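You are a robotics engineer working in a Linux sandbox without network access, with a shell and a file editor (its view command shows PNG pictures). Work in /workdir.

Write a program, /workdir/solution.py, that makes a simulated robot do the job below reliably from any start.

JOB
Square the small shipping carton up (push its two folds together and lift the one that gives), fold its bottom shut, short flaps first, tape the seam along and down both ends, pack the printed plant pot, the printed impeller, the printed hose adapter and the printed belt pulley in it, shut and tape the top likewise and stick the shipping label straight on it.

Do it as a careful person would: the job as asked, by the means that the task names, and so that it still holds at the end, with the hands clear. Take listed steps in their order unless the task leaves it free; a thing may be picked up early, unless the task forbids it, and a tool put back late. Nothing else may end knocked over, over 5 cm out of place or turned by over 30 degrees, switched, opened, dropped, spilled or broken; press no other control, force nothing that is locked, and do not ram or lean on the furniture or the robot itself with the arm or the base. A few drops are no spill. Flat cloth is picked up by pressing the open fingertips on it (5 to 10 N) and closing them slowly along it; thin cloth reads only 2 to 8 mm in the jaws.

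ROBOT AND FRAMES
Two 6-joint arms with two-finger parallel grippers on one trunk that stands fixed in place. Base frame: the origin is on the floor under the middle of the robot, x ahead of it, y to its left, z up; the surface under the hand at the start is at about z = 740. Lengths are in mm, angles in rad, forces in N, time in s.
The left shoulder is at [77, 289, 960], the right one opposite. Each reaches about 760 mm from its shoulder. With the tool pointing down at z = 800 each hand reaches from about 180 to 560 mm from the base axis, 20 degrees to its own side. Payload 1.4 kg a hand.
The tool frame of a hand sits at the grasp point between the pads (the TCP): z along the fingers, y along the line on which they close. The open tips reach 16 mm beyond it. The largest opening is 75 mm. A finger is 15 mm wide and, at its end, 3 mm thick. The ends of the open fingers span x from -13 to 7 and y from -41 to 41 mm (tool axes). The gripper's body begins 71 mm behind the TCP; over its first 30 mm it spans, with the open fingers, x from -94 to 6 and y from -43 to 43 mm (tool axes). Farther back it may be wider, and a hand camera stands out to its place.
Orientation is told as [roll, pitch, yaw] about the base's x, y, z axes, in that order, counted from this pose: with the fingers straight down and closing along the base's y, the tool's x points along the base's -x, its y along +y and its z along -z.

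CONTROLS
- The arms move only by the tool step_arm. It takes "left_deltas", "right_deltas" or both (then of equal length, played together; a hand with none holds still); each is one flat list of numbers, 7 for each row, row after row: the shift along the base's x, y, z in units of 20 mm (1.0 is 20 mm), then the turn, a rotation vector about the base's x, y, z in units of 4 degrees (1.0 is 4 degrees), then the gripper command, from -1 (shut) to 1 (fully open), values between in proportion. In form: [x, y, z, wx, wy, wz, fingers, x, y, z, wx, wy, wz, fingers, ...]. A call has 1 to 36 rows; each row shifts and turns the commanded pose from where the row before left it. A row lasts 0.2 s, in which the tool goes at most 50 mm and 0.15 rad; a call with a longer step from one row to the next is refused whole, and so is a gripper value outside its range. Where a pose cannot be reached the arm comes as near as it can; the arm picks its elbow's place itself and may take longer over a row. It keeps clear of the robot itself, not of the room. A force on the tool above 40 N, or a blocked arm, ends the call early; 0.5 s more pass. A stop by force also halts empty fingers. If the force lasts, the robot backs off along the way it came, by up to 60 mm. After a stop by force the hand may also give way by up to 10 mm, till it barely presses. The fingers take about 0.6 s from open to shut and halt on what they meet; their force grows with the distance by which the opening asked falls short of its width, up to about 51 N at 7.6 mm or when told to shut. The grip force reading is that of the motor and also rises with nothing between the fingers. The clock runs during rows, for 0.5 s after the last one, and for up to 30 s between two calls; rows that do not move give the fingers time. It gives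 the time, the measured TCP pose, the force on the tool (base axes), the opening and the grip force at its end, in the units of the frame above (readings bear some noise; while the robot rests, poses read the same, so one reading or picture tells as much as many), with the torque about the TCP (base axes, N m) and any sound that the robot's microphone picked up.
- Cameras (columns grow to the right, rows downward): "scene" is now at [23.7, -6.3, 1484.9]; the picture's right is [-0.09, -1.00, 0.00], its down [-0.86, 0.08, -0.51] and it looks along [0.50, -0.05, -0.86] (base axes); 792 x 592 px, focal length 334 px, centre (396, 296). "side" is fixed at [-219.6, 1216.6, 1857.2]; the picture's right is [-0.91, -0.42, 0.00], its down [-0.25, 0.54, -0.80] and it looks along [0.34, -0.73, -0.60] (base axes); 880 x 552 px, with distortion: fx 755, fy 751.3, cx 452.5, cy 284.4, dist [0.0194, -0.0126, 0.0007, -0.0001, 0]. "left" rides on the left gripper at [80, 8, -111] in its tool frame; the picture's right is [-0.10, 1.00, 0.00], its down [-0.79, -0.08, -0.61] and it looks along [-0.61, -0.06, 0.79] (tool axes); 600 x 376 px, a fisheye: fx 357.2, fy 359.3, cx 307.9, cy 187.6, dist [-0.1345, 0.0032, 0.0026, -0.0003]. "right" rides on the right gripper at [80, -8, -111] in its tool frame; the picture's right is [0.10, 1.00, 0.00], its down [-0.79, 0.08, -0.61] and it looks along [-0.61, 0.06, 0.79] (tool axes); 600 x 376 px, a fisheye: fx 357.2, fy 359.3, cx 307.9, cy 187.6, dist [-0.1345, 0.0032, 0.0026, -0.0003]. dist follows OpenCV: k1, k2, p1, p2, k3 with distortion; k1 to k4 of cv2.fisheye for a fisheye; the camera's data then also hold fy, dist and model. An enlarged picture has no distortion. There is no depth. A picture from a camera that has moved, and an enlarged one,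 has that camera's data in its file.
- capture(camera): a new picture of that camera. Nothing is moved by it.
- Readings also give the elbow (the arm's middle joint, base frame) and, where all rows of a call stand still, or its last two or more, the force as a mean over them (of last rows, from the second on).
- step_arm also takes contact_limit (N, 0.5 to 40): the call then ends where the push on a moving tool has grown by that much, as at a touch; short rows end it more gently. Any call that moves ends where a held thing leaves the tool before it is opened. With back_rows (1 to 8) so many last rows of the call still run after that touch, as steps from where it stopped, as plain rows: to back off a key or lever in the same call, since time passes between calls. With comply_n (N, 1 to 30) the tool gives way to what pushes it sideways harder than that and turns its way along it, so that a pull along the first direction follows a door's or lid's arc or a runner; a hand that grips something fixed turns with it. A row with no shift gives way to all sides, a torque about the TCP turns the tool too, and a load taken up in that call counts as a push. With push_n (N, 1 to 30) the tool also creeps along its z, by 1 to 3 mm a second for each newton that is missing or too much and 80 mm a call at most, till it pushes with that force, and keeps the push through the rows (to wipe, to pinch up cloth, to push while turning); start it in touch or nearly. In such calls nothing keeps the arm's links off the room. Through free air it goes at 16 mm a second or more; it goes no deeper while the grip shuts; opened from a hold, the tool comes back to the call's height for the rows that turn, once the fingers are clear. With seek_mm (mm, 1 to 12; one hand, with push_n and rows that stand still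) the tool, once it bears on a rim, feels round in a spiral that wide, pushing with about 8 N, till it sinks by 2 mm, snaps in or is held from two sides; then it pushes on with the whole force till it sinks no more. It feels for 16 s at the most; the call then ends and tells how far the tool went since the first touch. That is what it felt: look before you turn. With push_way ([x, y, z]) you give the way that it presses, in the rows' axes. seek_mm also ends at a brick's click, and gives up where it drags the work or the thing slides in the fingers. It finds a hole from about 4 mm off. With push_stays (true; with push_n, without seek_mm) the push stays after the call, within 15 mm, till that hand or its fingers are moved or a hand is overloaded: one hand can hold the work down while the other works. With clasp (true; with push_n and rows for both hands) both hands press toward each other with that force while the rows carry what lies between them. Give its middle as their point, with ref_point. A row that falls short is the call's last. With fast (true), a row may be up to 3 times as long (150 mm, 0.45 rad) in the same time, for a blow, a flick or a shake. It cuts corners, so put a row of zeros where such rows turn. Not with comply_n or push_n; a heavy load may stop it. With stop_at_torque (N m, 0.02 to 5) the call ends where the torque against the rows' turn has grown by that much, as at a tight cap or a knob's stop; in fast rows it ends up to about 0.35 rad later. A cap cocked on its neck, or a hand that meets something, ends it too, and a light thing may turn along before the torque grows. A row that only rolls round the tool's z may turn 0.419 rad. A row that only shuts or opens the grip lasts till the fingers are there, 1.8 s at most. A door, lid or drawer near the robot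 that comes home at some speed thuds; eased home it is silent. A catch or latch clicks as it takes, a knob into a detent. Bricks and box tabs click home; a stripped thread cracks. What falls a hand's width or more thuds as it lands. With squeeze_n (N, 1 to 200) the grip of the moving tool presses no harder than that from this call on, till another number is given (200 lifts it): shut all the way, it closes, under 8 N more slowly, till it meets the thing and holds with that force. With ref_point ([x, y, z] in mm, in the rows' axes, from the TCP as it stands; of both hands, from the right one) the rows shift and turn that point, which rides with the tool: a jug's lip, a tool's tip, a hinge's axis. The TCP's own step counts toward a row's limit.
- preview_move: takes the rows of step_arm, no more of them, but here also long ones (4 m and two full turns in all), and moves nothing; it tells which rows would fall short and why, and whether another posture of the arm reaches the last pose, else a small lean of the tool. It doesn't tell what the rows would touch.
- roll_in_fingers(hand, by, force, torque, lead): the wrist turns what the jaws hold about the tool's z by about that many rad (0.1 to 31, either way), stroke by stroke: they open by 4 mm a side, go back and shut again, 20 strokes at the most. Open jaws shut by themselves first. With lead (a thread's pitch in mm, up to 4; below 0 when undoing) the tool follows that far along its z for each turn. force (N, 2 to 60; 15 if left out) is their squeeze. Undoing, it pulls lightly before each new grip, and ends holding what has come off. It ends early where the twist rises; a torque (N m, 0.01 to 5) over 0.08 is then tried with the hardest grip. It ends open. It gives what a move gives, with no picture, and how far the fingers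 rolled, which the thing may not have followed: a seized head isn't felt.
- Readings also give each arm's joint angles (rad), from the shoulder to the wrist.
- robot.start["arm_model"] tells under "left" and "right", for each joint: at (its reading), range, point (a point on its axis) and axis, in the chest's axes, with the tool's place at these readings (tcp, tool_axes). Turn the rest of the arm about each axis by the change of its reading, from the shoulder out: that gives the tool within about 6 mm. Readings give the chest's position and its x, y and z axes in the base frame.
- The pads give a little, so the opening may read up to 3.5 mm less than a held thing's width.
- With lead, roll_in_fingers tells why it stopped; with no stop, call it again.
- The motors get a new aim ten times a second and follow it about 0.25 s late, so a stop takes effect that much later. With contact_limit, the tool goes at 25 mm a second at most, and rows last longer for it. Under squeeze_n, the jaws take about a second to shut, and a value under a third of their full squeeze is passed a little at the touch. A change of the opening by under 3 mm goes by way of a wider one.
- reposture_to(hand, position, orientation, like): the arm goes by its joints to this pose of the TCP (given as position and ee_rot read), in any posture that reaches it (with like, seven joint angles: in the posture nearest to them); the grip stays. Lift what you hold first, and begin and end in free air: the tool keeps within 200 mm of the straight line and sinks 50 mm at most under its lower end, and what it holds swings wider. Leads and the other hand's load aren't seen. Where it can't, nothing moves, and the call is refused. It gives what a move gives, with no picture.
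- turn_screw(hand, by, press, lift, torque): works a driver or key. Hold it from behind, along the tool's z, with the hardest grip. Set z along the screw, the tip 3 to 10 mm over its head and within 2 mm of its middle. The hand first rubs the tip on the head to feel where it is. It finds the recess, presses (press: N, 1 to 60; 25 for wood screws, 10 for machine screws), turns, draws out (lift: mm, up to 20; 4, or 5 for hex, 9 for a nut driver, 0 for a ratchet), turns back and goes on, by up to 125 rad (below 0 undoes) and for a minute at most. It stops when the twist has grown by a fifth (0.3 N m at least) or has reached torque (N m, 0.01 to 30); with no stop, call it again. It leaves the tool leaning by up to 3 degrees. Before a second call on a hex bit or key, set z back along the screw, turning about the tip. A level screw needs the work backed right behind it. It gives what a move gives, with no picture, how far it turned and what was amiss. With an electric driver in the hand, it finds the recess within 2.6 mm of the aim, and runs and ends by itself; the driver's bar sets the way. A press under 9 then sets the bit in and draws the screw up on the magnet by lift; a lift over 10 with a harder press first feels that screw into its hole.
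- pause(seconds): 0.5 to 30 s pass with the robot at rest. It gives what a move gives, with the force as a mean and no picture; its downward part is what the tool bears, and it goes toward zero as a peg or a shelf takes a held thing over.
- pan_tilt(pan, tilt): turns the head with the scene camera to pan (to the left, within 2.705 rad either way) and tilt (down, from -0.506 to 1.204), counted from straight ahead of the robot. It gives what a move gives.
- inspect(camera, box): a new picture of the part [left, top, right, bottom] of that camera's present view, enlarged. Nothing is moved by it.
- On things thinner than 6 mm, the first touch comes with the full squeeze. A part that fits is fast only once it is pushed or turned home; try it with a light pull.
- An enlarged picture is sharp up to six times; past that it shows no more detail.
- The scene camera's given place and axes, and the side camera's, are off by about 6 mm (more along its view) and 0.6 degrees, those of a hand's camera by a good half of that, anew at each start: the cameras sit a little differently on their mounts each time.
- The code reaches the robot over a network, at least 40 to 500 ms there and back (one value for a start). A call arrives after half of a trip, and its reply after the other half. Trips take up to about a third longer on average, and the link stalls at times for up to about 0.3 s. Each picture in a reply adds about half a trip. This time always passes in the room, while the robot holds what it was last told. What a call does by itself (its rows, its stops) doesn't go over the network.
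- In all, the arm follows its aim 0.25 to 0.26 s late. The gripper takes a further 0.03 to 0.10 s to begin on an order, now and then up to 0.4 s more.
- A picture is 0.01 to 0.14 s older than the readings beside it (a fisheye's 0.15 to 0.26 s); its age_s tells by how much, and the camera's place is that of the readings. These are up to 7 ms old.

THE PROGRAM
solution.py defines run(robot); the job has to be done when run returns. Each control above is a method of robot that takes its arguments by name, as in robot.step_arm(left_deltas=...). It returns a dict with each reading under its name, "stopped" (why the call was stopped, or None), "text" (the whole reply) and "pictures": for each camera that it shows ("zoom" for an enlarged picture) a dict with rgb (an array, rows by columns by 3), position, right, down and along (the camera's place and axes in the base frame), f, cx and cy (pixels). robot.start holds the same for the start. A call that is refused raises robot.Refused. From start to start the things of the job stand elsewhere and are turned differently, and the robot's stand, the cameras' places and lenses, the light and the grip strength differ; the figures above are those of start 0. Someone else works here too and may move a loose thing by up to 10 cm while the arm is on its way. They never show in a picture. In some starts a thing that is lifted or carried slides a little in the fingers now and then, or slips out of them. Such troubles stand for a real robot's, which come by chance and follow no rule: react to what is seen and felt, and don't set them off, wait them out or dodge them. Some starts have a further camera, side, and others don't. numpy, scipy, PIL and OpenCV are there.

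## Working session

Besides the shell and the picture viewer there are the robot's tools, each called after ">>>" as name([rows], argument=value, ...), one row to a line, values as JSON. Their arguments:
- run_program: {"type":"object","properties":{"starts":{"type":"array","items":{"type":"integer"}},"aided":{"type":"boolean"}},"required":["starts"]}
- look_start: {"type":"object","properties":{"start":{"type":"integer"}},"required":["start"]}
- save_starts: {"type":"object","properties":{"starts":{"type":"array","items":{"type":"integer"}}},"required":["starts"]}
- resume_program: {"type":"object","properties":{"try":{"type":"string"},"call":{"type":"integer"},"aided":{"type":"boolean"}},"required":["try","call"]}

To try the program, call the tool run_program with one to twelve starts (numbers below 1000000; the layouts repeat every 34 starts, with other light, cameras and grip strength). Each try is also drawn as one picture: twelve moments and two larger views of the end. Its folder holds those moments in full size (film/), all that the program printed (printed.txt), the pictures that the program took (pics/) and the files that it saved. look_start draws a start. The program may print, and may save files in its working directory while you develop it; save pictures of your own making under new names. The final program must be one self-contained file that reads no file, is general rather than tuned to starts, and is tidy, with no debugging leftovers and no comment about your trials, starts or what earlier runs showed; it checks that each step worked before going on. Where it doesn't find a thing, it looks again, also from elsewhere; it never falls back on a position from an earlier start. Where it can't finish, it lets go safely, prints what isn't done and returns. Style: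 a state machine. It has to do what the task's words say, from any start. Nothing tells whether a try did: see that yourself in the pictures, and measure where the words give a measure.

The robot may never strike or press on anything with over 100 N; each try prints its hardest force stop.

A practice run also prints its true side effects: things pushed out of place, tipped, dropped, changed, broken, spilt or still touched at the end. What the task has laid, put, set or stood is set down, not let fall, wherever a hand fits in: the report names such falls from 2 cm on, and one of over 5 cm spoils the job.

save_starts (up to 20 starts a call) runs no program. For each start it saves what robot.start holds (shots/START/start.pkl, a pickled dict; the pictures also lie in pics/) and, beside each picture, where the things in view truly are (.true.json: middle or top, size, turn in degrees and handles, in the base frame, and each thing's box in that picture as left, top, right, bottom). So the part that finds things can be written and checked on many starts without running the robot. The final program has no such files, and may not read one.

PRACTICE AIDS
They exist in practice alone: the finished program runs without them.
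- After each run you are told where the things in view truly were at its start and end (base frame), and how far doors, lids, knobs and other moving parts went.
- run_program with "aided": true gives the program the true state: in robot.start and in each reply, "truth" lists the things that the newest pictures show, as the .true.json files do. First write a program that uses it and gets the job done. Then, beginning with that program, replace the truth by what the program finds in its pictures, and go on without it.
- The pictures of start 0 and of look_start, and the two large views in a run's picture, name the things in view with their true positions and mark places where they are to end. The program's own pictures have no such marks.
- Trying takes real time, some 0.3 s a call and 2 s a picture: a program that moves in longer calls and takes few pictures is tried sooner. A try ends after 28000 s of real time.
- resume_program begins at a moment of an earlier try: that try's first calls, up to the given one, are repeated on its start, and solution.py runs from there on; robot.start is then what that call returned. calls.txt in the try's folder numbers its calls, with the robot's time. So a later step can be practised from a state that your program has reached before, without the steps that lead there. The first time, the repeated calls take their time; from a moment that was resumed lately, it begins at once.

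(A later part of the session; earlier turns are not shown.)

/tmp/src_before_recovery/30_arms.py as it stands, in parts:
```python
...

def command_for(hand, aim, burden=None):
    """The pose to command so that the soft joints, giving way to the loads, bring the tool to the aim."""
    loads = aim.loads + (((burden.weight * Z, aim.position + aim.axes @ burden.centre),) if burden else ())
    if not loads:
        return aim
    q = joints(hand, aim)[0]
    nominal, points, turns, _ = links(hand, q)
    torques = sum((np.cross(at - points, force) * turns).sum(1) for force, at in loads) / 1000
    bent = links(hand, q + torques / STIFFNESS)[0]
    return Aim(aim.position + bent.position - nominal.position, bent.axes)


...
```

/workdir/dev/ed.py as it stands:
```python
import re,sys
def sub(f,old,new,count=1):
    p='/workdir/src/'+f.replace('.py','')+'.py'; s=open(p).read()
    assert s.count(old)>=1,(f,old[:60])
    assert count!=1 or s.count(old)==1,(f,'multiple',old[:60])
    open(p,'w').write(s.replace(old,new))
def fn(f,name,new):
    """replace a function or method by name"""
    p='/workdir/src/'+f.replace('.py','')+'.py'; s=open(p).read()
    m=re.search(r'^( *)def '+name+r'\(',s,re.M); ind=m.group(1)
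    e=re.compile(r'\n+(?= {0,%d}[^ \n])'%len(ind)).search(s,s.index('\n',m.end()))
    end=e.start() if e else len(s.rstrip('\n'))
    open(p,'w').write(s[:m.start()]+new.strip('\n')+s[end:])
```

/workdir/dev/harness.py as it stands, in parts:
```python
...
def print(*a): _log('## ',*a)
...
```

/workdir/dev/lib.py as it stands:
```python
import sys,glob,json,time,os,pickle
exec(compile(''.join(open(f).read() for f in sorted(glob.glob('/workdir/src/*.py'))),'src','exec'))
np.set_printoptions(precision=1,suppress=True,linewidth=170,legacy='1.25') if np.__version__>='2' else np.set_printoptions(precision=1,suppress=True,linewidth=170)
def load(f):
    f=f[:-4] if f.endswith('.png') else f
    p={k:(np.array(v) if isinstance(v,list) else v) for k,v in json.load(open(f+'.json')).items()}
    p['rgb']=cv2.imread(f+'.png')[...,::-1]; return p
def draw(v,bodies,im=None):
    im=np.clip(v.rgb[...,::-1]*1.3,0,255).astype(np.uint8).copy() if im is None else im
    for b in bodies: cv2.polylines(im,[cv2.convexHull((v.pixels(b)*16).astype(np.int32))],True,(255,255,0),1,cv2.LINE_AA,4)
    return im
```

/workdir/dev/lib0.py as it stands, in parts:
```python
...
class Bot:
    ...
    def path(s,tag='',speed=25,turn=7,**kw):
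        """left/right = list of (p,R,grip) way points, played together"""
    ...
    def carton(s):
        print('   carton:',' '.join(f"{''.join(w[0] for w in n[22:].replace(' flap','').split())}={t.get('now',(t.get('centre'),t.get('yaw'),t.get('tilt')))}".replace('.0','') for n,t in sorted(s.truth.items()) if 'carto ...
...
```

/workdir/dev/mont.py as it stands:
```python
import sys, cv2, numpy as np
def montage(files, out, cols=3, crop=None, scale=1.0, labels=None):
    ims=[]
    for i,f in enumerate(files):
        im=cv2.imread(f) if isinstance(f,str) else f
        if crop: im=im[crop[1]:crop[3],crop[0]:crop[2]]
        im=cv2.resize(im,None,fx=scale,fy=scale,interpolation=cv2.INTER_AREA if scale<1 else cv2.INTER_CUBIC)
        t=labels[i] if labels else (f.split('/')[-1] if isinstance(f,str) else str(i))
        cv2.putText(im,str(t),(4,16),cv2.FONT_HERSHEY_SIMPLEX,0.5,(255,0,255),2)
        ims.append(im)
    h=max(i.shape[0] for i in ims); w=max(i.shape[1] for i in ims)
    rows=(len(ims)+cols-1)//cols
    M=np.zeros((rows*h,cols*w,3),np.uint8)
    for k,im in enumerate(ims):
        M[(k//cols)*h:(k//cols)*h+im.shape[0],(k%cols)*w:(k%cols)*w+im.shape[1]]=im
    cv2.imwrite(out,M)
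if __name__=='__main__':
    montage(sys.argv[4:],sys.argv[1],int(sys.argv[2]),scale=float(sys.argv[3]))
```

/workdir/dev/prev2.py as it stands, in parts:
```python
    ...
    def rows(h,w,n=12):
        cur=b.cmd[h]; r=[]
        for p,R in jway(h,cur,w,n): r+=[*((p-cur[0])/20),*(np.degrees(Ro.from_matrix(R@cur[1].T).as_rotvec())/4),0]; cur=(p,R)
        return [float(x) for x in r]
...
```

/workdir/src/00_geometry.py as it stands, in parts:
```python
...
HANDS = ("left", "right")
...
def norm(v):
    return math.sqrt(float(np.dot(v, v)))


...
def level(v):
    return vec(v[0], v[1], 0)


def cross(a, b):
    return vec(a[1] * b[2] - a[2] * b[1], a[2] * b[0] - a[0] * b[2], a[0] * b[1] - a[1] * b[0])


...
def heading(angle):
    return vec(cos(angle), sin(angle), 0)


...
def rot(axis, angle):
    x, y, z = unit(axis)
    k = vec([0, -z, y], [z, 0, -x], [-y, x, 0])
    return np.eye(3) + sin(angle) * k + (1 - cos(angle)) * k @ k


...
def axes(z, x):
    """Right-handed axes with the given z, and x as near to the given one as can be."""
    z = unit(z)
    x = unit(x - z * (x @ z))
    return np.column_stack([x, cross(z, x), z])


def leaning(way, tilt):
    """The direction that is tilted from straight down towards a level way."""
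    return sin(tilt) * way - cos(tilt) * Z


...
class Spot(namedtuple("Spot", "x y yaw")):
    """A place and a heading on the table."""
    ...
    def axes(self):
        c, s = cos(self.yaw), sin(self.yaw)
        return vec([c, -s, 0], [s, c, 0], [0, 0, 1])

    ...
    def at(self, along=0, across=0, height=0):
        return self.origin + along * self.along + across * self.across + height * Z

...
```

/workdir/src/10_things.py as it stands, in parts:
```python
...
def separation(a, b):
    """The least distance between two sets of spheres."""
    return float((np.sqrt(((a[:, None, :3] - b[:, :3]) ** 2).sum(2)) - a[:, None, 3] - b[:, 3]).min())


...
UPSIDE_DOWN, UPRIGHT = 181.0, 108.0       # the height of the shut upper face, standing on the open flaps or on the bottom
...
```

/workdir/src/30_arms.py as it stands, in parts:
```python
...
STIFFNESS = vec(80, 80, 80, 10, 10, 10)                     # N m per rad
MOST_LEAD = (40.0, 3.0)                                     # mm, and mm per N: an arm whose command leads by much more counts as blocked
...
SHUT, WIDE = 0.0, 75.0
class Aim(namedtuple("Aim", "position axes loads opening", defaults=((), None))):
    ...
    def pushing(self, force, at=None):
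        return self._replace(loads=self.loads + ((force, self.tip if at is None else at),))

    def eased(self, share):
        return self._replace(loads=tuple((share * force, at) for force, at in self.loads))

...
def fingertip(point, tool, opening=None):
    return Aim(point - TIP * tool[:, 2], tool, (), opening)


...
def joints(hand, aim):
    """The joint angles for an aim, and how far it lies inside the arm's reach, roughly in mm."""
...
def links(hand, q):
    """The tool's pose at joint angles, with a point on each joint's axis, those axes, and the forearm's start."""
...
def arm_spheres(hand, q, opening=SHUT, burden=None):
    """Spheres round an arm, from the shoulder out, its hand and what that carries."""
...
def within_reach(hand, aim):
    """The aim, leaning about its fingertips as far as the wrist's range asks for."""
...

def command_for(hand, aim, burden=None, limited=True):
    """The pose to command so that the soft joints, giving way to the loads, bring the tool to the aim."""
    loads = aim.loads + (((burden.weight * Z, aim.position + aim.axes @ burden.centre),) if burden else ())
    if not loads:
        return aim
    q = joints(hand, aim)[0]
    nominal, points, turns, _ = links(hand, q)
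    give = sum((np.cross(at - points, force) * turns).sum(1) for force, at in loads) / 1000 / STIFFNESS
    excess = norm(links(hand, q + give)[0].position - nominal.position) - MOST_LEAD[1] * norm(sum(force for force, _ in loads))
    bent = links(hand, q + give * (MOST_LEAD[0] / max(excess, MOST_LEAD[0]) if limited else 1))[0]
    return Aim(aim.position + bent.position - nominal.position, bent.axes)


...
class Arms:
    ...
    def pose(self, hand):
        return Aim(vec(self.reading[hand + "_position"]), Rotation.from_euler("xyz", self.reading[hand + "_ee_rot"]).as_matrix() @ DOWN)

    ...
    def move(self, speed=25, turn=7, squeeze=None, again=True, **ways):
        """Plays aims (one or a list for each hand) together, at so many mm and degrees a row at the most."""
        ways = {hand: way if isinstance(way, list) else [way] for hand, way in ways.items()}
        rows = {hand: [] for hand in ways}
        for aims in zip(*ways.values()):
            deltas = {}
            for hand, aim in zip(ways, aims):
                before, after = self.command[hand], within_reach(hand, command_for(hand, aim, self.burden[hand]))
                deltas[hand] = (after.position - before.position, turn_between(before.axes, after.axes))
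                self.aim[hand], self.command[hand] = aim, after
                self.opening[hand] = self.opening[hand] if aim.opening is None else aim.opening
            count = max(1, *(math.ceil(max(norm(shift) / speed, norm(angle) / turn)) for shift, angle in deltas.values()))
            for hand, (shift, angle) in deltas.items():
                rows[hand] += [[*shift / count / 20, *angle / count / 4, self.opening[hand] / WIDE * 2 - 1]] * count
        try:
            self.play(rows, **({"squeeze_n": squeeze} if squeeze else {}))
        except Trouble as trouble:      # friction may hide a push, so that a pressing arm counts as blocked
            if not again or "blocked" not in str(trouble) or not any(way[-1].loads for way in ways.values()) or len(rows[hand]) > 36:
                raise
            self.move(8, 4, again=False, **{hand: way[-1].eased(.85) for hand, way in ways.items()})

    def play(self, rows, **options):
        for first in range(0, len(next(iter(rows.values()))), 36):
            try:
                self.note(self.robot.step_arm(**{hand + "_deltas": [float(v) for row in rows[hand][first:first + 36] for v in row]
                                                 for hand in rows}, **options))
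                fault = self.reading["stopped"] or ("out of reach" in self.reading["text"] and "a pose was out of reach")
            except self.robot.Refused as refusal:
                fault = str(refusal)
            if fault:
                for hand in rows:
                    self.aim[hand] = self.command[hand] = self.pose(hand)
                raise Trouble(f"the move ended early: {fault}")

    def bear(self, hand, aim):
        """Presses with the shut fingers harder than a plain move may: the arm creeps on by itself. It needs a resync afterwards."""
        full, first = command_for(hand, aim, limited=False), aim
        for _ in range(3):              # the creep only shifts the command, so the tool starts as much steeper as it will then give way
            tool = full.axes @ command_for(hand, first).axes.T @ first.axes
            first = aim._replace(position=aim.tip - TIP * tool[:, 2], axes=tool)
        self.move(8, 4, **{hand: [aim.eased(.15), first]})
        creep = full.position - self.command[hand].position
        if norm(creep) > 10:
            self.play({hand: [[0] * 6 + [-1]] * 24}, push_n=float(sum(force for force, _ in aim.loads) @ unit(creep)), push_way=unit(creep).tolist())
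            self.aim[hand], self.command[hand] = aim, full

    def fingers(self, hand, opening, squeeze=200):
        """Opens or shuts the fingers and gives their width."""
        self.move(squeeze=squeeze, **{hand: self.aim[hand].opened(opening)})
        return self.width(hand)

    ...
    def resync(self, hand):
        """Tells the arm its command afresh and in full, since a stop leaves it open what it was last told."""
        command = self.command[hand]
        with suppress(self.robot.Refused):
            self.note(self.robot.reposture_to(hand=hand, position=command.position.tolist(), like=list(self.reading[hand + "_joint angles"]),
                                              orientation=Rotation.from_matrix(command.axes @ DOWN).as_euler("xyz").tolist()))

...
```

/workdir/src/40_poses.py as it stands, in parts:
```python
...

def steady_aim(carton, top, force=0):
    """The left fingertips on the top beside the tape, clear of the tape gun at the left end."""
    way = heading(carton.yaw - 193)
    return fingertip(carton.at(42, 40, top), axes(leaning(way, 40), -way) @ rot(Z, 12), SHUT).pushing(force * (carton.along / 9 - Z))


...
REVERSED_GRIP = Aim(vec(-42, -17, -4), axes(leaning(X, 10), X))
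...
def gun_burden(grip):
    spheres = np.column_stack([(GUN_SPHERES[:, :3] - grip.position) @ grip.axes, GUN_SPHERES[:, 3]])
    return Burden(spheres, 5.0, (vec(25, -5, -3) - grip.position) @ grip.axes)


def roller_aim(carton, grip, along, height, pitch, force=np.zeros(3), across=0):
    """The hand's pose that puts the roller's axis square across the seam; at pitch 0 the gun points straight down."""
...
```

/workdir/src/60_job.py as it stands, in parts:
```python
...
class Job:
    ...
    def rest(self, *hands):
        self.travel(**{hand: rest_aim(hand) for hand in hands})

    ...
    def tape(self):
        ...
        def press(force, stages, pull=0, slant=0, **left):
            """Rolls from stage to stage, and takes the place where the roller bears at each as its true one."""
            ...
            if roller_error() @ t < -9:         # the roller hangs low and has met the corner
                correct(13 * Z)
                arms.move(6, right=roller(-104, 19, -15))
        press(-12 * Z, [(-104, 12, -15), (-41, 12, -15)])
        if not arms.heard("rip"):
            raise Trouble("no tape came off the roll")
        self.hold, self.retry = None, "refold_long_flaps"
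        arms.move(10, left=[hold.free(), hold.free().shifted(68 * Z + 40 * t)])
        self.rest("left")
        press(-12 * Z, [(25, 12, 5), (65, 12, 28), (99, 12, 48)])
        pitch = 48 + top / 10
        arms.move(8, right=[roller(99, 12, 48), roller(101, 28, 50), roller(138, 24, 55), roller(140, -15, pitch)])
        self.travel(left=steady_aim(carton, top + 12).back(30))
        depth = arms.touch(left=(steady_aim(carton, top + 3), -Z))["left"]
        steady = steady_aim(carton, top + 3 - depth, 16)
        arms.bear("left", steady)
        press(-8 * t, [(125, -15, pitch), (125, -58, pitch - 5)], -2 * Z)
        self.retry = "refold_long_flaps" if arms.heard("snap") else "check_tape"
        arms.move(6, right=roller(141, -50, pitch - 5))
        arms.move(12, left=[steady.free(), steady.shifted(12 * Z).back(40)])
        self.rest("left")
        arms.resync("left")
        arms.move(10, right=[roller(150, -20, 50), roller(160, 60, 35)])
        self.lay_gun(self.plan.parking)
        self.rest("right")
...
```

```bash
cd /workdir && cat > /tmp/s.py <<'EOF'
exec(open('/workdir/dev/lib.py').read())
import itertools
from multiprocessing import Pool
def comp(hand,aim):
    q=joints(hand,aim)[0]; _,pts,turns,_=links(hand,q)
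    J=np.cross(turns,aim.tip-pts).T
    return J@np.diag(1/STIFFNESS)@J.T/1000
cartons=[Spot(477,-44,136),Spot(450,-70,139),Spot(490,-60,139)]
def rights(c,top):
    pitch=48+top/10; out=[]
    for al,up,p,f in ((140,-15,pitch,0),(125,-15,pitch,8),(125,-58,pitch-5,8)):
        a=roller_aim(c,REVERSED_GRIP,al,top+up,p,-f*c.along-2*Z*(f>0)); b=gun_burden(REVERSED_GRIP)
        out.append((arm_spheres('right',joints('right',a)[0],22,b),arm_spheres('right',joints('right',within_reach('right',command_for('right',a,b)))[0],22)))
    return out
R={(i,top):rights(c,top) for i,c in enumerate(cartons) for top in (UPSIDE_DOWN,UPRIGHT)}
def ev(p):
    al,ac,head,tilt,roll=p; real=cmd=reach=999; res=[];dd=[]
    for (i,top),rs in R.items():
        c=cartons[i]; way=heading(c.yaw-180+head); t=c.along
        a=fingertip(c.at(al,ac,top),axes(leaning(way,tilt),-way)@rot(Z,roll),SHUT)
        q,sp=joints('left',a); reach=min(reach,sp)
        if sp<10: return None
        C=comp('left',a); K=np.linalg.inv(C)
        k=norm(C@Z); F=min(24,40/max(k-3,.1))
        s1=arm_spheres('left',q); s2=arm_spheres('left',joints('left',within_reach('left',command_for('left',a.pushing(-F*Z))))[0])
        real=min(real,min(separation(s1,r[0]) for r in rs)); cmd=min(cmd,min(separation(s2,r[1]) for r in rs))
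        if real<-10: return None
        best=0;d8=99
        for d in range(0,30):
            f=-F*Z+K@(d*t)
            if norm(level(f))>.6*-f[2]: break
            r=f@t+.3*(3-f[2]); best=max(best,r)
            if r>7 and d8==99: d8=d
        res.append(best); dd.append(d8)
    return p,round(real),round(cmd),round(reach),round(min(res),1),max(dd),round(F,1)
P=list(itertools.product((-20,0,20,42,60),(40,55,-45),(-60,-45,-30,-13,0,15,30),(15,22,28,34,40),(-25,0,12,25)))
with Pool(8) as pool: O=[o for o in pool.map(ev,P,20) if o]
print(len(O)); print([o for o in O if o[0]==(42,40,-13,40,12)])
for lim in (10,0,-10):
    print('lim',lim)
    for o in sorted([o for o in O if o[1]>=lim and o[2]>=lim-5],key=lambda o:-o[4])[:8]: print(o)
EOF
nproc; time python3 /tmp/s.py
```

```text
2
505
[((42, 40, -13, 40, 12), 1, 30, 99, 5.5, 99, 7.8)]
lim 10
((60, 55, -45, 34, 12), 10, 5, 53, 9.1, 12, 13.4)
((60, 55, -30, 34, -25), 11, 9, 57, 9.1, 11, 13.3)
((60, 40, -30, 34, -25), 15, 7, 61, 8.9, 12, 13.1)
((60, 55, -45, 40, 0), 11, 12, 60, 8.8, 12, 12.8)
((60, 40, -45, 40, 0), 15, 11, 65, 8.5, 12, 12.6)
((60, 55, -30, 28, 25), 16, 5, 60, 8.2, 15, 12.2)
((60, 55, -13, 28, 12), 10, 5, 61, 8.2, 15, 12.1)
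((60, 55, -30, 34, 0), 19, 12, 66, 8.1, 14, 11.9)
lim 0
((60, 55, -45, 40, -25), 0, 9, 47, 10.5, 9, 14.9)
((60, 40, -60, 34, 25), 1, -2, 42, 10.1, 10, 15.0)
((60, 40, -45, 40, -25), 4, 7, 52, 10.0, 9, 14.5)
((60, 55, -45, 34, 0), 3, 3, 45, 10.0, 10, 14.7)
((60, 55, -30, 28, 0), 7, -3, 45, 9.9, 11, 14.6)
((60, 40, -45, 34, 0), 7, 0, 49, 9.8, 11, 14.4)
((60, 40, -30, 28, 0), 10, -5, 48, 9.7, 12, 14.4)
((60, 55, -60, 40, 25), 0, 8, 46, 9.7, 11, 14.0)
lim -10
((60, 55, -45, 34, -25), -9, 0, 32, 10.9, 6, 17.1)
((60, 40, -45, 34, -25), -5, -2, 37, 10.8, 7, 16.7)
((60, 55, -60, 40, 12), -7, 4, 36, 10.6, 9, 15.6)
((60, 55, -30, 22, 0), -8, -14, 24, 10.6, 3, 19.0)
((60, 40, -60, 40, 12), -3, 3, 42, 10.5, 9, 15.2)
((60, 55, -45, 40, -25), 0, 9, 47, 10.5, 9, 14.9)
((60, 55, -13, 22, -25), -7, -9, 29, 10.5, 6, 17.8)
((60, 40, -60, 34, 12), -7, -5, 32, 10.4, 7, 16.9)
real	0m3.061s
user	0m5.095s
sys	0m0.185s
```

```bash
cd /workdir && sed -i 's/^P=list.*/P=list(itertools.product((50,60,70,80),(42,),(-75,-60,-52,-45,-37,-30,-20),(25,28,31,34,37,40),(-25,-12,0,12,25)))/; s/for lim in (10,0,-10)/for lim in (20,14,8)/' /tmp/s.py && python3 /tmp/s.py; grep -n "GUN_SPHERES =" -A4 src/10_things.py; grep -n "ROLLER" src/10_things.py
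```

```text
559
[]
lim 20
lim 14
((80, 42, -45, 40, -25), 16, 15, 68, 10.9, 7, 16.0)
((80, 42, -45, 37, -12), 14, 12, 67, 10.7, 8, 15.9)
((80, 42, -45, 40, -12), 15, 17, 75, 9.9, 9, 14.9)
((70, 42, -45, 40, -12), 15, 13, 66, 9.6, 10, 14.2)
((70, 42, -37, 37, -25), 16, 13, 68, 9.5, 10, 14.1)
((70, 42, -45, 37, 0), 16, 11, 65, 9.4, 11, 14.0)
((70, 42, -37, 40, -25), 16, 19, 77, 9.0, 10, 13.1)
((70, 42, -45, 40, 0), 16, 16, 73, 8.9, 11, 13.1)
lim 8
((80, 42, -45, 34, -25), 9, 5, 53, 11.4, 4, 18.6)
((80, 42, -52, 37, -12), 8, 6, 53, 11.3, 4, 18.4)
((80, 42, -52, 40, -12), 11, 10, 59, 11.3, 6, 17.2)
((80, 42, -45, 37, -25), 13, 10, 61, 11.3, 6, 17.2)
((80, 42, -37, 31, -25), 12, 4, 58, 11.0, 5, 17.7)
((80, 42, -52, 34, 0), 11, 3, 54, 10.9, 5, 18.0)
((80, 42, -52, 37, 0), 12, 8, 61, 10.9, 7, 16.7)
((80, 42, -45, 34, -12), 13, 6, 59, 10.9, 6, 17.3)
60:GUN_SPHERES = np.vstack([beads((-138, -17, 0), (-30, -17, 0), 18, 6), np.c_[ring(33, 11, 0, 24, 6), np.full(6, 34)],
61-                         [(100, -22, 0, 28), (140, -47, -14, 16), (140, -47, 14, 16)]])
62-
63-
64-def gun_boxes(spot):
57:GUN_ROLLER = drum(140, -49, 11, -24, 24)
58:ROLLER = vec(142, -51, 0)
```

```bash
cd /workdir && cat > /tmp/e.py <<'EOF'
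import sys; sys.path.insert(0,'/workdir/dev')
from ed import *
s=open('/workdir/src/30_arms.py').read()
a=s.index('    def bear(self'); b=s.index('    def fingers(self')
s=s[:a]+s[b:]
open('/workdir/src/30_arms.py','w').write(s)
sub('30_arms','''            self.move(8, 4, again=False, **{hand: way[-1].eased(.85) for hand, way in ways.items()})
''','''            self.move(8, 4, again=False, **{hand: ways[hand][-1].eased(.85) if hand in ways else self.aim[hand] for hand in HANDS})
''')
sub('30_arms','''        for first in range(0, len(next(iter(rows.values()))), 36):
            try:''','''        idle = {hand: self.pose(hand) for hand in HANDS if hand not in rows}
        for first in range(0, len(next(iter(rows.values()))), 36):
            try:''')
sub('30_arms','''                fault = self.reading["stopped"] or''','''                if self.reading["stopped"]:         # a stop tells both arms to stay where they are
                    self.command.update(idle)
                fault = self.reading["stopped"] or''')
sub('30_arms','def command_for(hand, aim, burden=None, limited=True):','def command_for(hand, aim, burden=None):')
sub('30_arms','give * (MOST_LEAD[0] / max(excess, MOST_LEAD[0]) if limited else 1))[0]','give * MOST_LEAD[0] / max(excess, MOST_LEAD[0]))[0]')
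fn('40_poses','steady_aim','''def steady_aim(carton, top):
    """The left fingertips on the top beside the tape, clear of the tape gun at the left end."""
    way = heading(carton.yaw - 225)
    return fingertip(carton.at(78, 42, top), axes(leaning(way, 37), -way) @ rot(Z, -12), SHUT)
''')
sub('60_job','''        steady = steady_aim(carton, top + 3 - depth, 16)
        arms.bear("left", steady)
''','''        steady = steady_aim(carton, top + 3 - depth).pushing(-15.5 * Z)
        arms.move(8, left=steady)
''')
sub('60_job','''        self.rest("left")
        arms.resync("left")
''','''        self.rest("left")
''')
sub('60_job','press(-8 * t, [','press(-7.5 * t, [')
EOF
python3 /tmp/e.py && ./mk spread_long_flaps '_zooms(job,job.scene.carton.at(90,0,200),220,199,208) if 0 else 0'
```

```text
09:32:39
```

>>> resume_program(try="098_start14", call=164, aided=true)

```text
start 14: the program ran to its end; ended at 541 s after 87 calls; force stops 0; side effects: none; picture: runs/105_start14/film.png
truly, at the start (base frame, mm): small shipping carton middle [505.0, 58.0, 742.0], turned -78.0 degrees; printed plant pot middle [425.0, 374.0, 764.0], turned 14.0 degrees; small shipping carton inside top [462.0, 49.0, 818.0], turned -78.0 degrees; printed impeller middle [378.0, 241.0, 753.0], turned -127.0 degrees; printed hose adapter middle [444.0, -263.0, 759.0], turned 175.0 degrees; printed belt pulley middle [408.0, -430.0, 751.0], turned 77.0 degrees; shipping label middle [545.0, 311.0, 815.0], turned -74.0 degrees; small shipping carton back bottom flap middle [449.0, -106.0, 751.0], turned to 0.0 degrees (shut 90.0, open 0.0); small shipping carton front bottom flap middle [418.0, 41.0, 742.0], turned to 0.0 degrees (shut 90.0, open 0.0); small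 shipping carton left bottom flap middle [415.0, 76.0, 748.0], turned to 0.0 degrees (shut 90.0, open 0.0); small shipping carton back wall middle [536.0, -88.0, 751.0], turned to 178.0 degrees (shut 90.0, open 0.0); small shipping carton left wall middle [498.0, 93.0, 748.0], turned to 2.0 degrees (shut 90.0, open 0.0); small shipping carton back top flap middle [623.0, -70.0, 751.0], turned to 0.0 degrees (shut 90.0, open 0.0); small shipping carton left top flap middle [581.0, 110.0, 748.0], turned to 0.0 degrees (shut 90.0, open 0.0); small shipping carton front top flap middle [592.0, 76.0, 742.0], turned to 0.0 degrees (shut 90.0, open 0.0); label feeder middle [570.0, 318.0, 777.0], turned -74.0 degrees
truly, at the end (base frame, mm): small shipping carton middle [514.0, 2.0, 792.0], turned -86.0 degrees; printed plant pot middle [425.0, 374.0, 764.0], turned 14.0 degrees; printed impeller middle [389.0, 290.0, 753.0], turned -178.0 degrees; printed hose adapter middle [389.0, -322.0, 759.0], turned 121.0 degrees; printed belt pulley middle [408.0, -430.0, 751.0], turned 77.0 degrees; shipping label middle [545.0, 311.0, 815.0], turned -74.0 degrees; small shipping carton right top flap middle [445.0, -115.0, 877.0], turned to 0.0 degrees (shut 90.0, open 0.0); small shipping carton left top flap middle [430.0, 108.0, 877.0], turned to 0.3 degrees (shut 90.0, open 0.0); small shipping carton back top flap middle [361.0, -9.0, 881.0], turned to 1.0 degrees (shut 90.0, open 0.0); small shipping carton right wall middle [445.0, -115.0, 792.0], turned to 89.9 degrees (shut 90.0, open 0.0)
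truly, parts that move: small shipping carton back bottom flap turns from 90 (shut) to 0 (open) degrees: 0 at the start, 0 to 90.7 on the way, 90.4 at the end; small shipping carton front bottom flap turns from 90 (shut) to 0 (open) degrees: 0 at the start, 0 to 91.3 on the way, 91 at the end; small shipping carton left bottom flap turns from 90 (shut) to 0 (open) degrees: 0 at the start, 0 to 104.3 on the way, 101.1 at the end; small shipping carton back wall turns from 90 (shut) to 0 (open) degrees: 178 at the start, 90.1 to 178 on the way, 90.1 at the end; small shipping carton left wall turns from 90 (shut) to 0 (open) degrees: 2 at the start, 2 to 90 on the way, 89.9 at the end; small shipping carton back top flap turns from 90 (shut) to 0 (open) degrees: 0 at the start, 0 to 1.5 on the way, 1 at the end; small shipping carton left top flap turns from 90 (shut) to 0 (open) degrees: 0 at the start, 0 to 0.3 on the way, 0.3 at the end; small shipping carton front top flap turns from 90 (shut) to 0 (open) degrees: 0 at the start, -0.8 to 3.5 on the way, -0.8 at the end
```

```bash
cd /workdir && ./lf 105 start14 '#19[5-9]'
```

```text
=== /workdir/runs/105_start14
#195 401s tape:706 pre |r 454,-26,1139 e11,3,15 F-2,-3,2
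#196 402s tape:706 pre |r 452,-26,1138 e1,-1,-1 F1,-2,4
#197 407s tape:706 pre |r 371,58,1122 e3,-3,3 F2,-1,6
#198 411s tape:706 pre |r 306,122,1082 e-2,-6,-4 F0,-4,9
#199 418s tape:708 tap |r 246,188,999 e-1,4,2 F0,-6,-2
#200 421s tape:709 tra |l 452,60,960 e-2,1,3 F-5,2,-2
#203 427s tape:712 tap |l 455,43,918 e1,2,-3 F1,1,14
#204 430s tape:713 pre |r 264,163,985 e-2,-22,-7 F-3,7,-5
#205 431s tape:713 pre |r 271,155,983 e-3,-18,-8 F-4,10,-8
#206 433s tape:713 pre |r 278,147,967 e-4,-10,6 F-8,4,1
#207 436s tape:715 tap |r 271,159,973 e-2,0,-1 F1,5,-8
#208 439s tape:716 tap |l 453,64,961 e-1,-1,-4 F-11,2,-5
#209 442s tape:717 tra |l 394,297,1222 e0,-3,2 F0,-1,-1
#210 447s tape:718 tap |r 298,131,1140 e-4,5,0 F-2,-4,-9
   ! heard: snap
#218 468s tape:720 tra |r 389,-300,1217 e-5,0,-3 F-1,-2,-4 w55.8
== check_tape call 218
   > fit_carton #219 504,-44,146 [] q0.97 | C 460,-106,866 y-34.0 t90
   > fit_carton #219 504,-44,146 [] q0.97 | C 460,-106,866 y-34.0 t90
   > view #220 C 460,-106,866 y-34.0 t90
   > taped_share #220 1.00
== turn_over call 220
   > fit_carton #221 508,-43,149 [] q0.94 | C 460,-106,866 y-34.0 t90
   > find_posture #221 upside down
   > fit_carton #222 504,-44,146 [] q0.96 | C 460,-106,866 y-34.0 t90
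#223 473s slide:344 tra |l 432,7,957 e1,2,1 F6,-3,2 |r 574,-95,956 e-3,-2,0 F-2,-1,0
   > fit_carton #224 504,-44,146 [] q0.97 | C 460,-106,866 y-34.0 t90
#227 483s slide:352 sli |l 427,87,917 e-5,-1,-1 F3,-5,6 |r 425,-83,933 e-7,5,-5 F2,1,3
#228 485s slide:354 sli |l 431,86,958 e-1,-2,-3 F-2,1,-3 |r 427,-87,956 e-5,1,-5 F-1,0,-1
#229 488s slide:355 tra |l 394,296,1220 e0,-4,0 F1,-2,2 |r 390,-299,1216 e-4,1,-4 F0,1,-1
== turn_over call 229
   > fit_carton #230 440,-11,98 [] q0.95 | C 361,-20,866 y-83.0 t90
   > find_posture #230 upside down
   > fit_carton #231 435,-12,97 [] q0.95 | C 361,-20,866 y-83.0 t90
#232 494s clasp:457 tra |l 411,125,889 e3,1,3 F-1,1,0 w61.9 |r 434,-148,885 e-3,0,-1 F1,0,1 w61.7
   > fit_carton #233 434,-12,97 [] q0.95 | C 361,-20,866 y-83.0 t90
#234 496s clasp:459 cla |l 407,122,863 e0,0,2 F-3,2,6 w61.9 |r 432,-147,859 e-5,-1,-2 F0,-1,3 w61.7
#235 498s clasp:461 cla |l 409,102,869 e1,1,8 F-1,8,1 w62.1 |r 433,-128,861 e-4,-4,0 F0,-8,4 w61.7
#236 504s carry_cart:479 car |l 431,119,857 e5,3,-4 F0,6,-1 w62.1 |r 416,-117,856 e-10,-1,-5 F-6,-6,2 w61.9
#237 506s carry_cart:480 car |l 439,117,842 e13,1,18 F-2,4,6 w61.9 |r 414,-118,823 e-12,-2,-1 F-6,-7,2 w62.1
#238 508s unclasp:485 unc |l 427,142,840 e1,-2,2 F0,0,0 w61.9 |r 421,-143,834 e-5,1,-4 F0,1,-2 w61.7
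#239 514s unclasp:486 tra |l 395,298,1217 e1,-2,-3 F0,0,-2 w61.9 |r 390,-299,1218 e-4,1,-2 F-1,0,-2 w61.7
== turn_over call 239
   > fit_carton #240 398,-4,92 [] q0.95 | C 440,-2,895 y-88.0 t180 ft=0 rb=102 rt=0 rw=89
   > find_posture #240 lying
   > fit_carton #241 441,-3,92 [] q0.95 | C 440,-2,895 y-88.0 t180 ft=0 rb=102 rt=0 rw=89
   > fit_carton #241 441,-4,92 [] q0.95 | C 440,-2,895 y-88.0 t180 ft=0 rb=102 rt=0 rw=89
#242 520s clasp:457 tra |l 421,134,857 e1,0,2 F-2,1,3 w61.9 |r 426,-140,855 e-3,0,0 F3,-1,-1 w61.7
   > fit_carton #243 441,-4,92 [] q0.95 | C 440,-2,895 y-88.0 t180 bb=90 bw=90 fb=91 ft=0 lb=102 lt=0 lw=89 rb=102 rt=0 rw=89
#244 522s clasp:459 cla |l 420,132,832 e0,0,2 F-1,1,2 w61.9 |r 424,-138,830 e-5,0,0 F0,-1,5 w61.7
#245 524s clasp:461 cla |l 422,113,834 e2,3,4 F0,9,-1 w61.9 |r 425,-120,832 e-4,-4,2 F-2,-9,2 w61.7
#246 530s carry_cart:479 car |l 449,119,842 e4,2,-2 F-6,3,1 w62.1 |r 435,-117,840 e-10,-1,-4 F-6,-4,1 w61.9
#247 532s carry_cart:480 car |l 453,118,815 e8,2,8 F-1,5,3 w61.9 |r 434,-117,804 e-11,-1,-3 F-7,-5,2 w61.9
#248 534s unclasp:485 unc |l 446,142,826 e1,-3,5 F-3,-1,0 w61.9 |r 440,-143,816 e-5,1,-5 F-4,2,1 w61.7
#249 540s unclasp:486 tra |l 394,299,1220 e1,-1,0 F0,-1,-4 w61.9 |r 391,-299,1218 e-3,1,-2 F0,1,2 w61.7
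== turn_over call 249
   > fit_carton #250 443,-5,94 [] q0.94 | C 514,2,792 y-86.0 t90 bt=1 lt=0 rt=0 rw=89
   > find_posture #250 open
   > fit_carton #251 436,-4,94 [] q0.93 | C 514,2,792 y-86.0 t90 bt=1 lt=0 rt=0 rw=89
== spread_long_flaps call 251
== stopped
```

```bash
cd /workdir && ./mk check_tape '_zooms(job,job.scene.carton.at(40,0,170),300,190,250)'
```

```text
09:37:28
```

>>> resume_program(try="098_start14", call=164, aided=true)

```text
start 14: the program ran to its end; ended at 483 s after 87 calls; force stops 0; side effects: order box front bottom is still touched; picture: runs/106_start14/film.png
truly, at the start (base frame, mm): small shipping carton middle [505.0, 58.0, 742.0], turned -78.0 degrees; printed plant pot middle [425.0, 374.0, 764.0], turned 14.0 degrees; small shipping carton inside top [462.0, 49.0, 818.0], turned -78.0 degrees; printed impeller middle [378.0, 241.0, 753.0], turned -127.0 degrees; printed hose adapter middle [444.0, -263.0, 759.0], turned 175.0 degrees; printed belt pulley middle [408.0, -430.0, 751.0], turned 77.0 degrees; shipping label middle [545.0, 311.0, 815.0], turned -74.0 degrees; small shipping carton back bottom flap middle [449.0, -106.0, 751.0], turned to 0.0 degrees (shut 90.0, open 0.0); small shipping carton front bottom flap middle [418.0, 41.0, 742.0], turned to 0.0 degrees (shut 90.0, open 0.0); small shipping carton left bottom flap middle [415.0, 76.0, 748.0], turned to 0.0 degrees (shut 90.0, open 0.0); small shipping carton back wall middle [536.0, -88.0, 751.0], turned to 178.0 degrees (shut 90.0, open 0.0); small shipping carton left wall middle [498.0, 93.0, 748.0], turned to 2.0 degrees (shut 90.0, open 0.0); small shipping carton back top flap middle [623.0, -70.0, 751.0], turned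 to 0.0 degrees (shut 90.0, open 0.0); small shipping carton left top flap middle [581.0, 110.0, 748.0], turned to 0.0 degrees (shut 90.0, open 0.0); small shipping carton front top flap middle [592.0, 76.0, 742.0], turned to 0.0 degrees (shut 90.0, open 0.0); label feeder middle [570.0, 318.0, 777.0], turned -74.0 degrees
truly, at the end (base frame, mm): small shipping carton middle [422.0, -96.0, 866.0], turned -45.0 degrees; printed plant pot middle [425.0, 374.0, 764.0], turned 14.0 degrees; small shipping carton inside top [477.0, -42.0, 911.0], turned -45.0 degrees; printed impeller middle [389.0, 290.0, 753.0], turned -178.0 degrees; printed hose adapter middle [389.0, -322.0, 759.0], turned 121.0 degrees; printed belt pulley middle [408.0, -430.0, 751.0], turned 77.0 degrees; shipping label middle [545.0, 311.0, 815.0], turned -74.0 degrees; small shipping carton right bottom flap middle [530.0, -96.0, 904.0], turned to 104.1 degrees (shut 90.0, open 0.0); small shipping carton front bottom flap middle [450.0, -69.0, 916.0], turned to 91.2 degrees (shut 90.0, open 0.0); small shipping carton left bottom flap middle [425.0, 11.0, 904.0], turned to 103.4 degrees (shut 90.0, open 0.0); small shipping carton back bottom flap middle [505.0, -15.0, 916.0], turned to 91.1 degrees (shut 90.0, open 0.0); small shipping carton right wall middle [556.0, -122.0, 866.0], turned to 89.9 degrees (shut 90.0, open 0.0); small shipping carton left wall middle [399.0, 38.0, 866.0], turned to 89.9 degrees (shut 90.0, open 0.0); small shipping carton back wall middle [532.0, 12.0, 866.0], turned to 90.1 degrees (shut 90.0, open 0.0); small shipping carton right top flap middle [556.0, -122.0, 782.0], turned to 0.0 degrees (shut 90.0, open 0.0); small shipping carton front top flap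 middle [423.0, -96.0, 778.0], turned to 1.1 degrees (shut 90.0, open 0.0)
truly, parts that move: small shipping carton back bottom flap turns from 90 (shut) to 0 (open) degrees: 0 at the start, 0 to 91.2 on the way, 91.1 at the end; small shipping carton front bottom flap turns from 90 (shut) to 0 (open) degrees: 0 at the start, 0 to 91.2 on the way, 91.2 at the end; small shipping carton left bottom flap turns from 90 (shut) to 0 (open) degrees: 0 at the start, 0 to 104 on the way, 103.4 at the end; small shipping carton back wall turns from 90 (shut) to 0 (open) degrees: 178 at the start, 90.1 to 178 on the way, 90.1 at the end; small shipping carton left wall turns from 90 (shut) to 0 (open) degrees: 2 at the start, 2 to 89.9 on the way, 89.9 at the end; small shipping carton back top flap turns from 90 (shut) to 0 (open) degrees: 0 at the start, 0 to 1.6 on the way, 1.4 at the end; small shipping carton left top flap turns from 90 (shut) to 0 (open) degrees: 0 at the start, 0 to 0.3 on the way, 0.3 at the end; small shipping carton front top flap turns from 90 (shut) to 0 (open) degrees: 0 at the start, 0 to 3.6 on the way, 1.1 at the end
```

```bash
cd /workdir && ./lg 106 start14 '#19[0-9]' | grep -v "heard: rip" | sed 's/ w0.0//g;s/ w2[12]..//g;s/ in [0-9].*//' | cut -c1-120; ls runs/106_start14/z_*
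```

```text
=== /workdir/runs/106_start14
#190 381s tape:694 m |l 426,-1,916 e-3,5,-6 F3,-1,20 w59.7 |r 619,-177,1093 e4,0,6 F-2,1,-4
   > zoom #191 C 422,-98,866 y-46.0 t90
#192 384s tape:695 m |r 600,-155,1132 e6,-1,5 F9,0,-1
   > zoom #193 C 422,-98,866 y-46.0 t90
#194 389s tape:700 m |r 599,-157,1120 e4,-2,0 F-4,0,5
   > zoom #195 C 421,-99,866 y-46.0 t90
#196 392s tape:700 m |r 559,-115,1124 e11,-6,3 F3,-2,9
   > zoom #197 C 421,-99,866 y-46.0 t90
#198 396s tape:704 m |l 401,22,988 e-1,-1,-2 F-1,1,-2 w59.7
   > zoom #199 C 421,-99,866 y-46.0 t90
#200 400s tape:705 m |l 393,298,1222 e0,-2,2 F0,-1,2 w59.7
   > zoom #201 C 421,-99,866 y-46.0 t90
#202 405s tape:706 m |r 468,-19,1144 e17,-2,13 F3,-1,8
   > zoom #203 C 422,-98,866 y-46.0 t90
#204 407s tape:706 m |r 465,-17,1144 e9,-3,0 F-1,-1,0
   > zoom #205 C 422,-98,866 y-46.0 t90
#206 412s tape:706 m |r 381,67,1127 e4,-5,2 F2,-2,8
   > zoom #207 C 423,-97,866 y-46.0 t90
#208 417s tape:706 m |r 317,133,1085 e2,-7,-3 F1,-1,8
   > zoom #209 C 423,-97,866 y-46.0 t90
#210 424s tape:708 m |r 256,198,1002 e4,2,2 F2,1,-3
   > zoom #211 C 423,-97,866 y-46.0 t90
#212 427s tape:709 m |l 452,61,960 e-1,1,3 F-7,3,-3
   > zoom #213 C 423,-97,866 y-46.0 t90
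#214 430s tape:710 m |l 453,40,921 e1,-2,7 F5,-1,3
   > zoom #215 C 423,-97,866 y-46.0 t90
#216 431s tape:710 m |l 453,40,920 e1,-1,9 F4,0,6
   > zoom #217 C 423,-97,866 y-46.0 t90
   ! left hand out of reach, approached as far as the arm can: row 2 (row 2: the arm would meet the other arm; short by 
#218 432s tape:712 m |l 453,41,920 e0,0,0 F1,0,5
##  tape: the move ended early: a pose was out of reach
== recover call 218
#220 436s draw_back:120 m |l 445,49,957 e-8,2,-16 F-4,1,-2
   > zoom #221 C 422,-96,866 y-45.0 t90
#222 438s draw_back:120 m |r 251,191,1044 e3,0,-3 F1,1,-8
   > zoom #223 C 422,-96,866 y-45.0 t90
#224 442s let_go:101 m |l 388,303,1203 e-6,3,-17 F0,-2,2
   > zoom #225 C 422,-96,866 y-45.0 t90
   > resync left -6,3,-17 -> 0,0,-3 time_s: 443.7 left_position: [378.1, 300.3, 1221.5] left_ee_
   ! heard: snap
#227 449s let_go:101 m |r 399,-300,1225 e6,0,5 F1,2,-4
   > zoom #228 C 422,-96,866 y-45.0 t90
   > resync right 6,0,5 -> 3,0,5 time_s: 450.2 left_position: [378.1, 299.9, 1221.8] left_ee_
#230 455s lay_gun:327 m |r 535,-408,824 e3,0,5 F-4,2,-4
   > zoom #231 C 422,-96,866 y-45.0 t90
#232 457s lay_gun:328 m |r 535,-408,771 e3,0,7 F0,0,-2
   > zoom #233 C 422,-96,866 y-45.0 t90
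#234 459s lay_gun:329 m |r 537,-411,762 e5,-2,13 F-3,0,-2
   > zoom #235 C 422,-96,866 y-45.0 t90
#236 461s lay_gun:331 m |r 538,-411,760 e6,-3,11 F9,1,2
   > zoom #237 C 422,-96,866 y-45.0 t90
#238 462s lay_gun:332 m |r 534,-409,753 e2,-1,4 F-6,0,1 w55.8
   > zoom #239 C 422,-96,866 y-45.0 t90
#240 464s lay_gun:333 m |r 531,-408,825 e-1,0,-5 F-5,0,-1 w55.8
   > zoom #241 C 422,-96,866 y-45.0 t90
#242 469s let_go:107 m |l 394,300,1218 e0,0,-2 F0,2,-1 |r 394,-302,1218 e1,-2,-2 F-1,1,-2 w55.8
   > zoom #243 C 422,-96,866 y-45.0 t90
== refold_long_flaps call 243
   > fit_carton #244 477,-44,135 [91.4] q0.96 | C 422,-96,866 y-45.0 t90
#245 472s refold_lon:647 m |r 434,-138,986 e0,-2,0 F-1,0,-1
   > zoom #246 C 422,-96,866 y-45.0 t90
#247 477s refold_lon:648 m |r 489,-84,926 e-1,-3,5 F6,-1,8
   > zoom #248 C 422,-96,866 y-45.0 t90
#249 481s hold_long_:628 m |l 436,16,995 e2,4,0 F-9,7,-6 w60.0
   > zoom #250 C 422,-96,866 y-45.0 t90
#251 483s hold_long_:629 m |l 436,14,947 e1,2,-3 F1,0,1 w60.0
== stopped
runs/106_start14/z_191.png
runs/106_start14/z_193.png
runs/106_start14/z_195.png
runs/106_start14/z_197.png
runs/106_start14/z_199.png
runs/106_start14/z_201.png
runs/106_start14/z_203.png
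runs/106_start14/z_205.png
runs/106_start14/z_207.png
runs/106_start14/z_209.png
runs/106_start14/z_211.png
runs/106_start14/z_213.png
runs/106_start14/z_215.png
runs/106_start14/z_217.png
runs/106_start14/z_221.png
runs/106_start14/z_223.png
runs/106_start14/z_225.png
runs/106_start14/z_228.png
runs/106_start14/z_231.png
runs/106_start14/z_233.png
runs/106_start14/z_235.png
runs/106_start14/z_237.png
runs/106_start14/z_239.png
runs/106_start14/z_241.png
runs/106_start14/z_243.png
runs/106_start14/z_246.png
runs/106_start14/z_248.png
runs/106_start14/z_250.png
```

```bash
cd /workdir && ls runs/106_start14/film runs/106_start14/pics | head -30; python3 dev/mont.py view/a.png 2 0.8 runs/106_start14/z_211.png runs/106_start14/z_217.png
```

```text
runs/106_start14/film:
00_335s.png
01_338s.png
02_338s.png
03_357s.png
04_378s.png
05_400s.png
06_400s.png
07_424s.png
08_449s.png
09_473s.png
10_473s.png
11_483s.png

runs/106_start14/pics:
204_zoom.json
204_zoom.png
205_scene.json
205_scene.png
206_zoom.json
206_zoom.png
209_zoom.json
209_zoom.png
216_zoom.json
216_zoom.png
225_zoom.json
225_zoom.png
232_zoom.json
232_zoom.png
234_zoom.json
```

View /workdir/view/a.png

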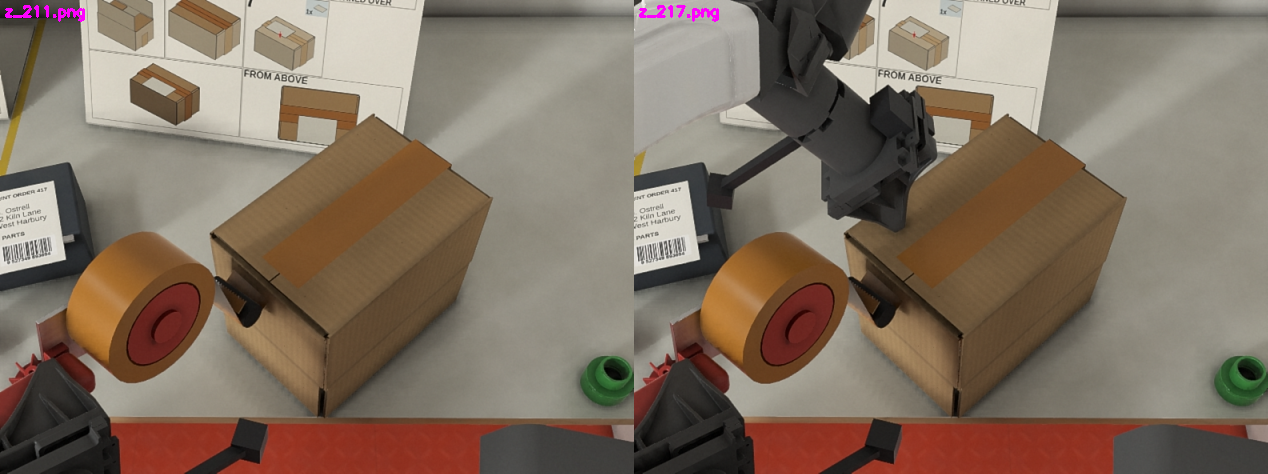

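```bash
cd /workdir && sed -i 's/^P=list.*/P=list(itertools.product((30,42,55,66,78),(0,12,25),(-75,-60,-52,-45,-37,-30,-20),(28,31,34,37,40),(-25,-12,0,12,25)))/; s/for lim in (20,14,8)/for lim in (25,20,14,8)/; s/o\[1\]>=lim and o\[2\]>=lim-5/o[1]>=5 and o[2]>=lim/' /tmp/s.py && python3 /tmp/s.py; grep -n "UPSIDE_DOWN *=\|UPRIGHT *=\|^END\|^FLANK" src/*.py; grep -h "would meet" runs/106_start14/log.txt; grep -n "^218" -A3 runs/106_start14/calls.txt | cut -c1-400
```

```text
1342
[]
lim 25
lim 20
lim 14
((66, 25, -37, 40, -25), 5, 16, 79, 8.4, 11, 12.6)
((55, 25, -30, 40, -25), 8, 18, 82, 7.5, 12, 10.8)
((42, 25, -30, 40, 0), 7, 16, 79, 6.6, 99, 9.3)
((42, 25, -20, 37, 0), 6, 16, 79, 6.3, 99, 9.1)
((42, 25, -37, 40, 25), 6, 19, 85, 6.0, 99, 8.8)
((30, 25, -20, 40, 0), 13, 16, 81, 5.8, 99, 8.2)
((30, 12, -20, 40, 0), 6, 16, 83, 5.7, 99, 8.1)
((30, 25, -30, 40, 25), 9, 17, 83, 5.6, 99, 7.9)
lim 8
((78, 25, -45, 40, -25), 5, 13, 72, 10.3, 8, 15.4)
((66, 25, -45, 40, -12), 7, 10, 68, 9.2, 11, 13.6)
((66, 25, -37, 37, -25), 7, 10, 69, 9.1, 11, 13.5)
((66, 25, -30, 34, -25), 6, 10, 70, 8.9, 12, 13.1)
((66, 25, -37, 40, -25), 5, 16, 79, 8.4, 11, 12.6)
((55, 25, -45, 40, 0), 10, 8, 66, 8.2, 13, 12.0)
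((55, 25, -37, 40, -25), 13, 10, 69, 8.2, 12, 12.0)
((55, 25, -30, 37, -25), 8, 11, 71, 8.0, 13, 11.6)
src/10_things.py:94:END, FLANK, WALL, FLAP = 113.0, 77.0, 104.0, 75.0
src/10_things.py:96:UPSIDE_DOWN, UPRIGHT = 181.0, 108.0       # the height of the shut upper face, standing on the open flaps or on the bottom
src/40_poses.py:45:SET_UPRIGHT = Quarter(FLANK, WALL / 2 + 3, (-17, 13))
   ! left hand out of reach, approached as far as the arm can: row 2 (row 2: the arm would meet the other arm; short by 4.0 mm and 0.017 rad)
218:218 432.9 s step_arm
219-219 435.1 s pause
220-220 436.8 s step_arm
221-221 436.9 s inspect
```

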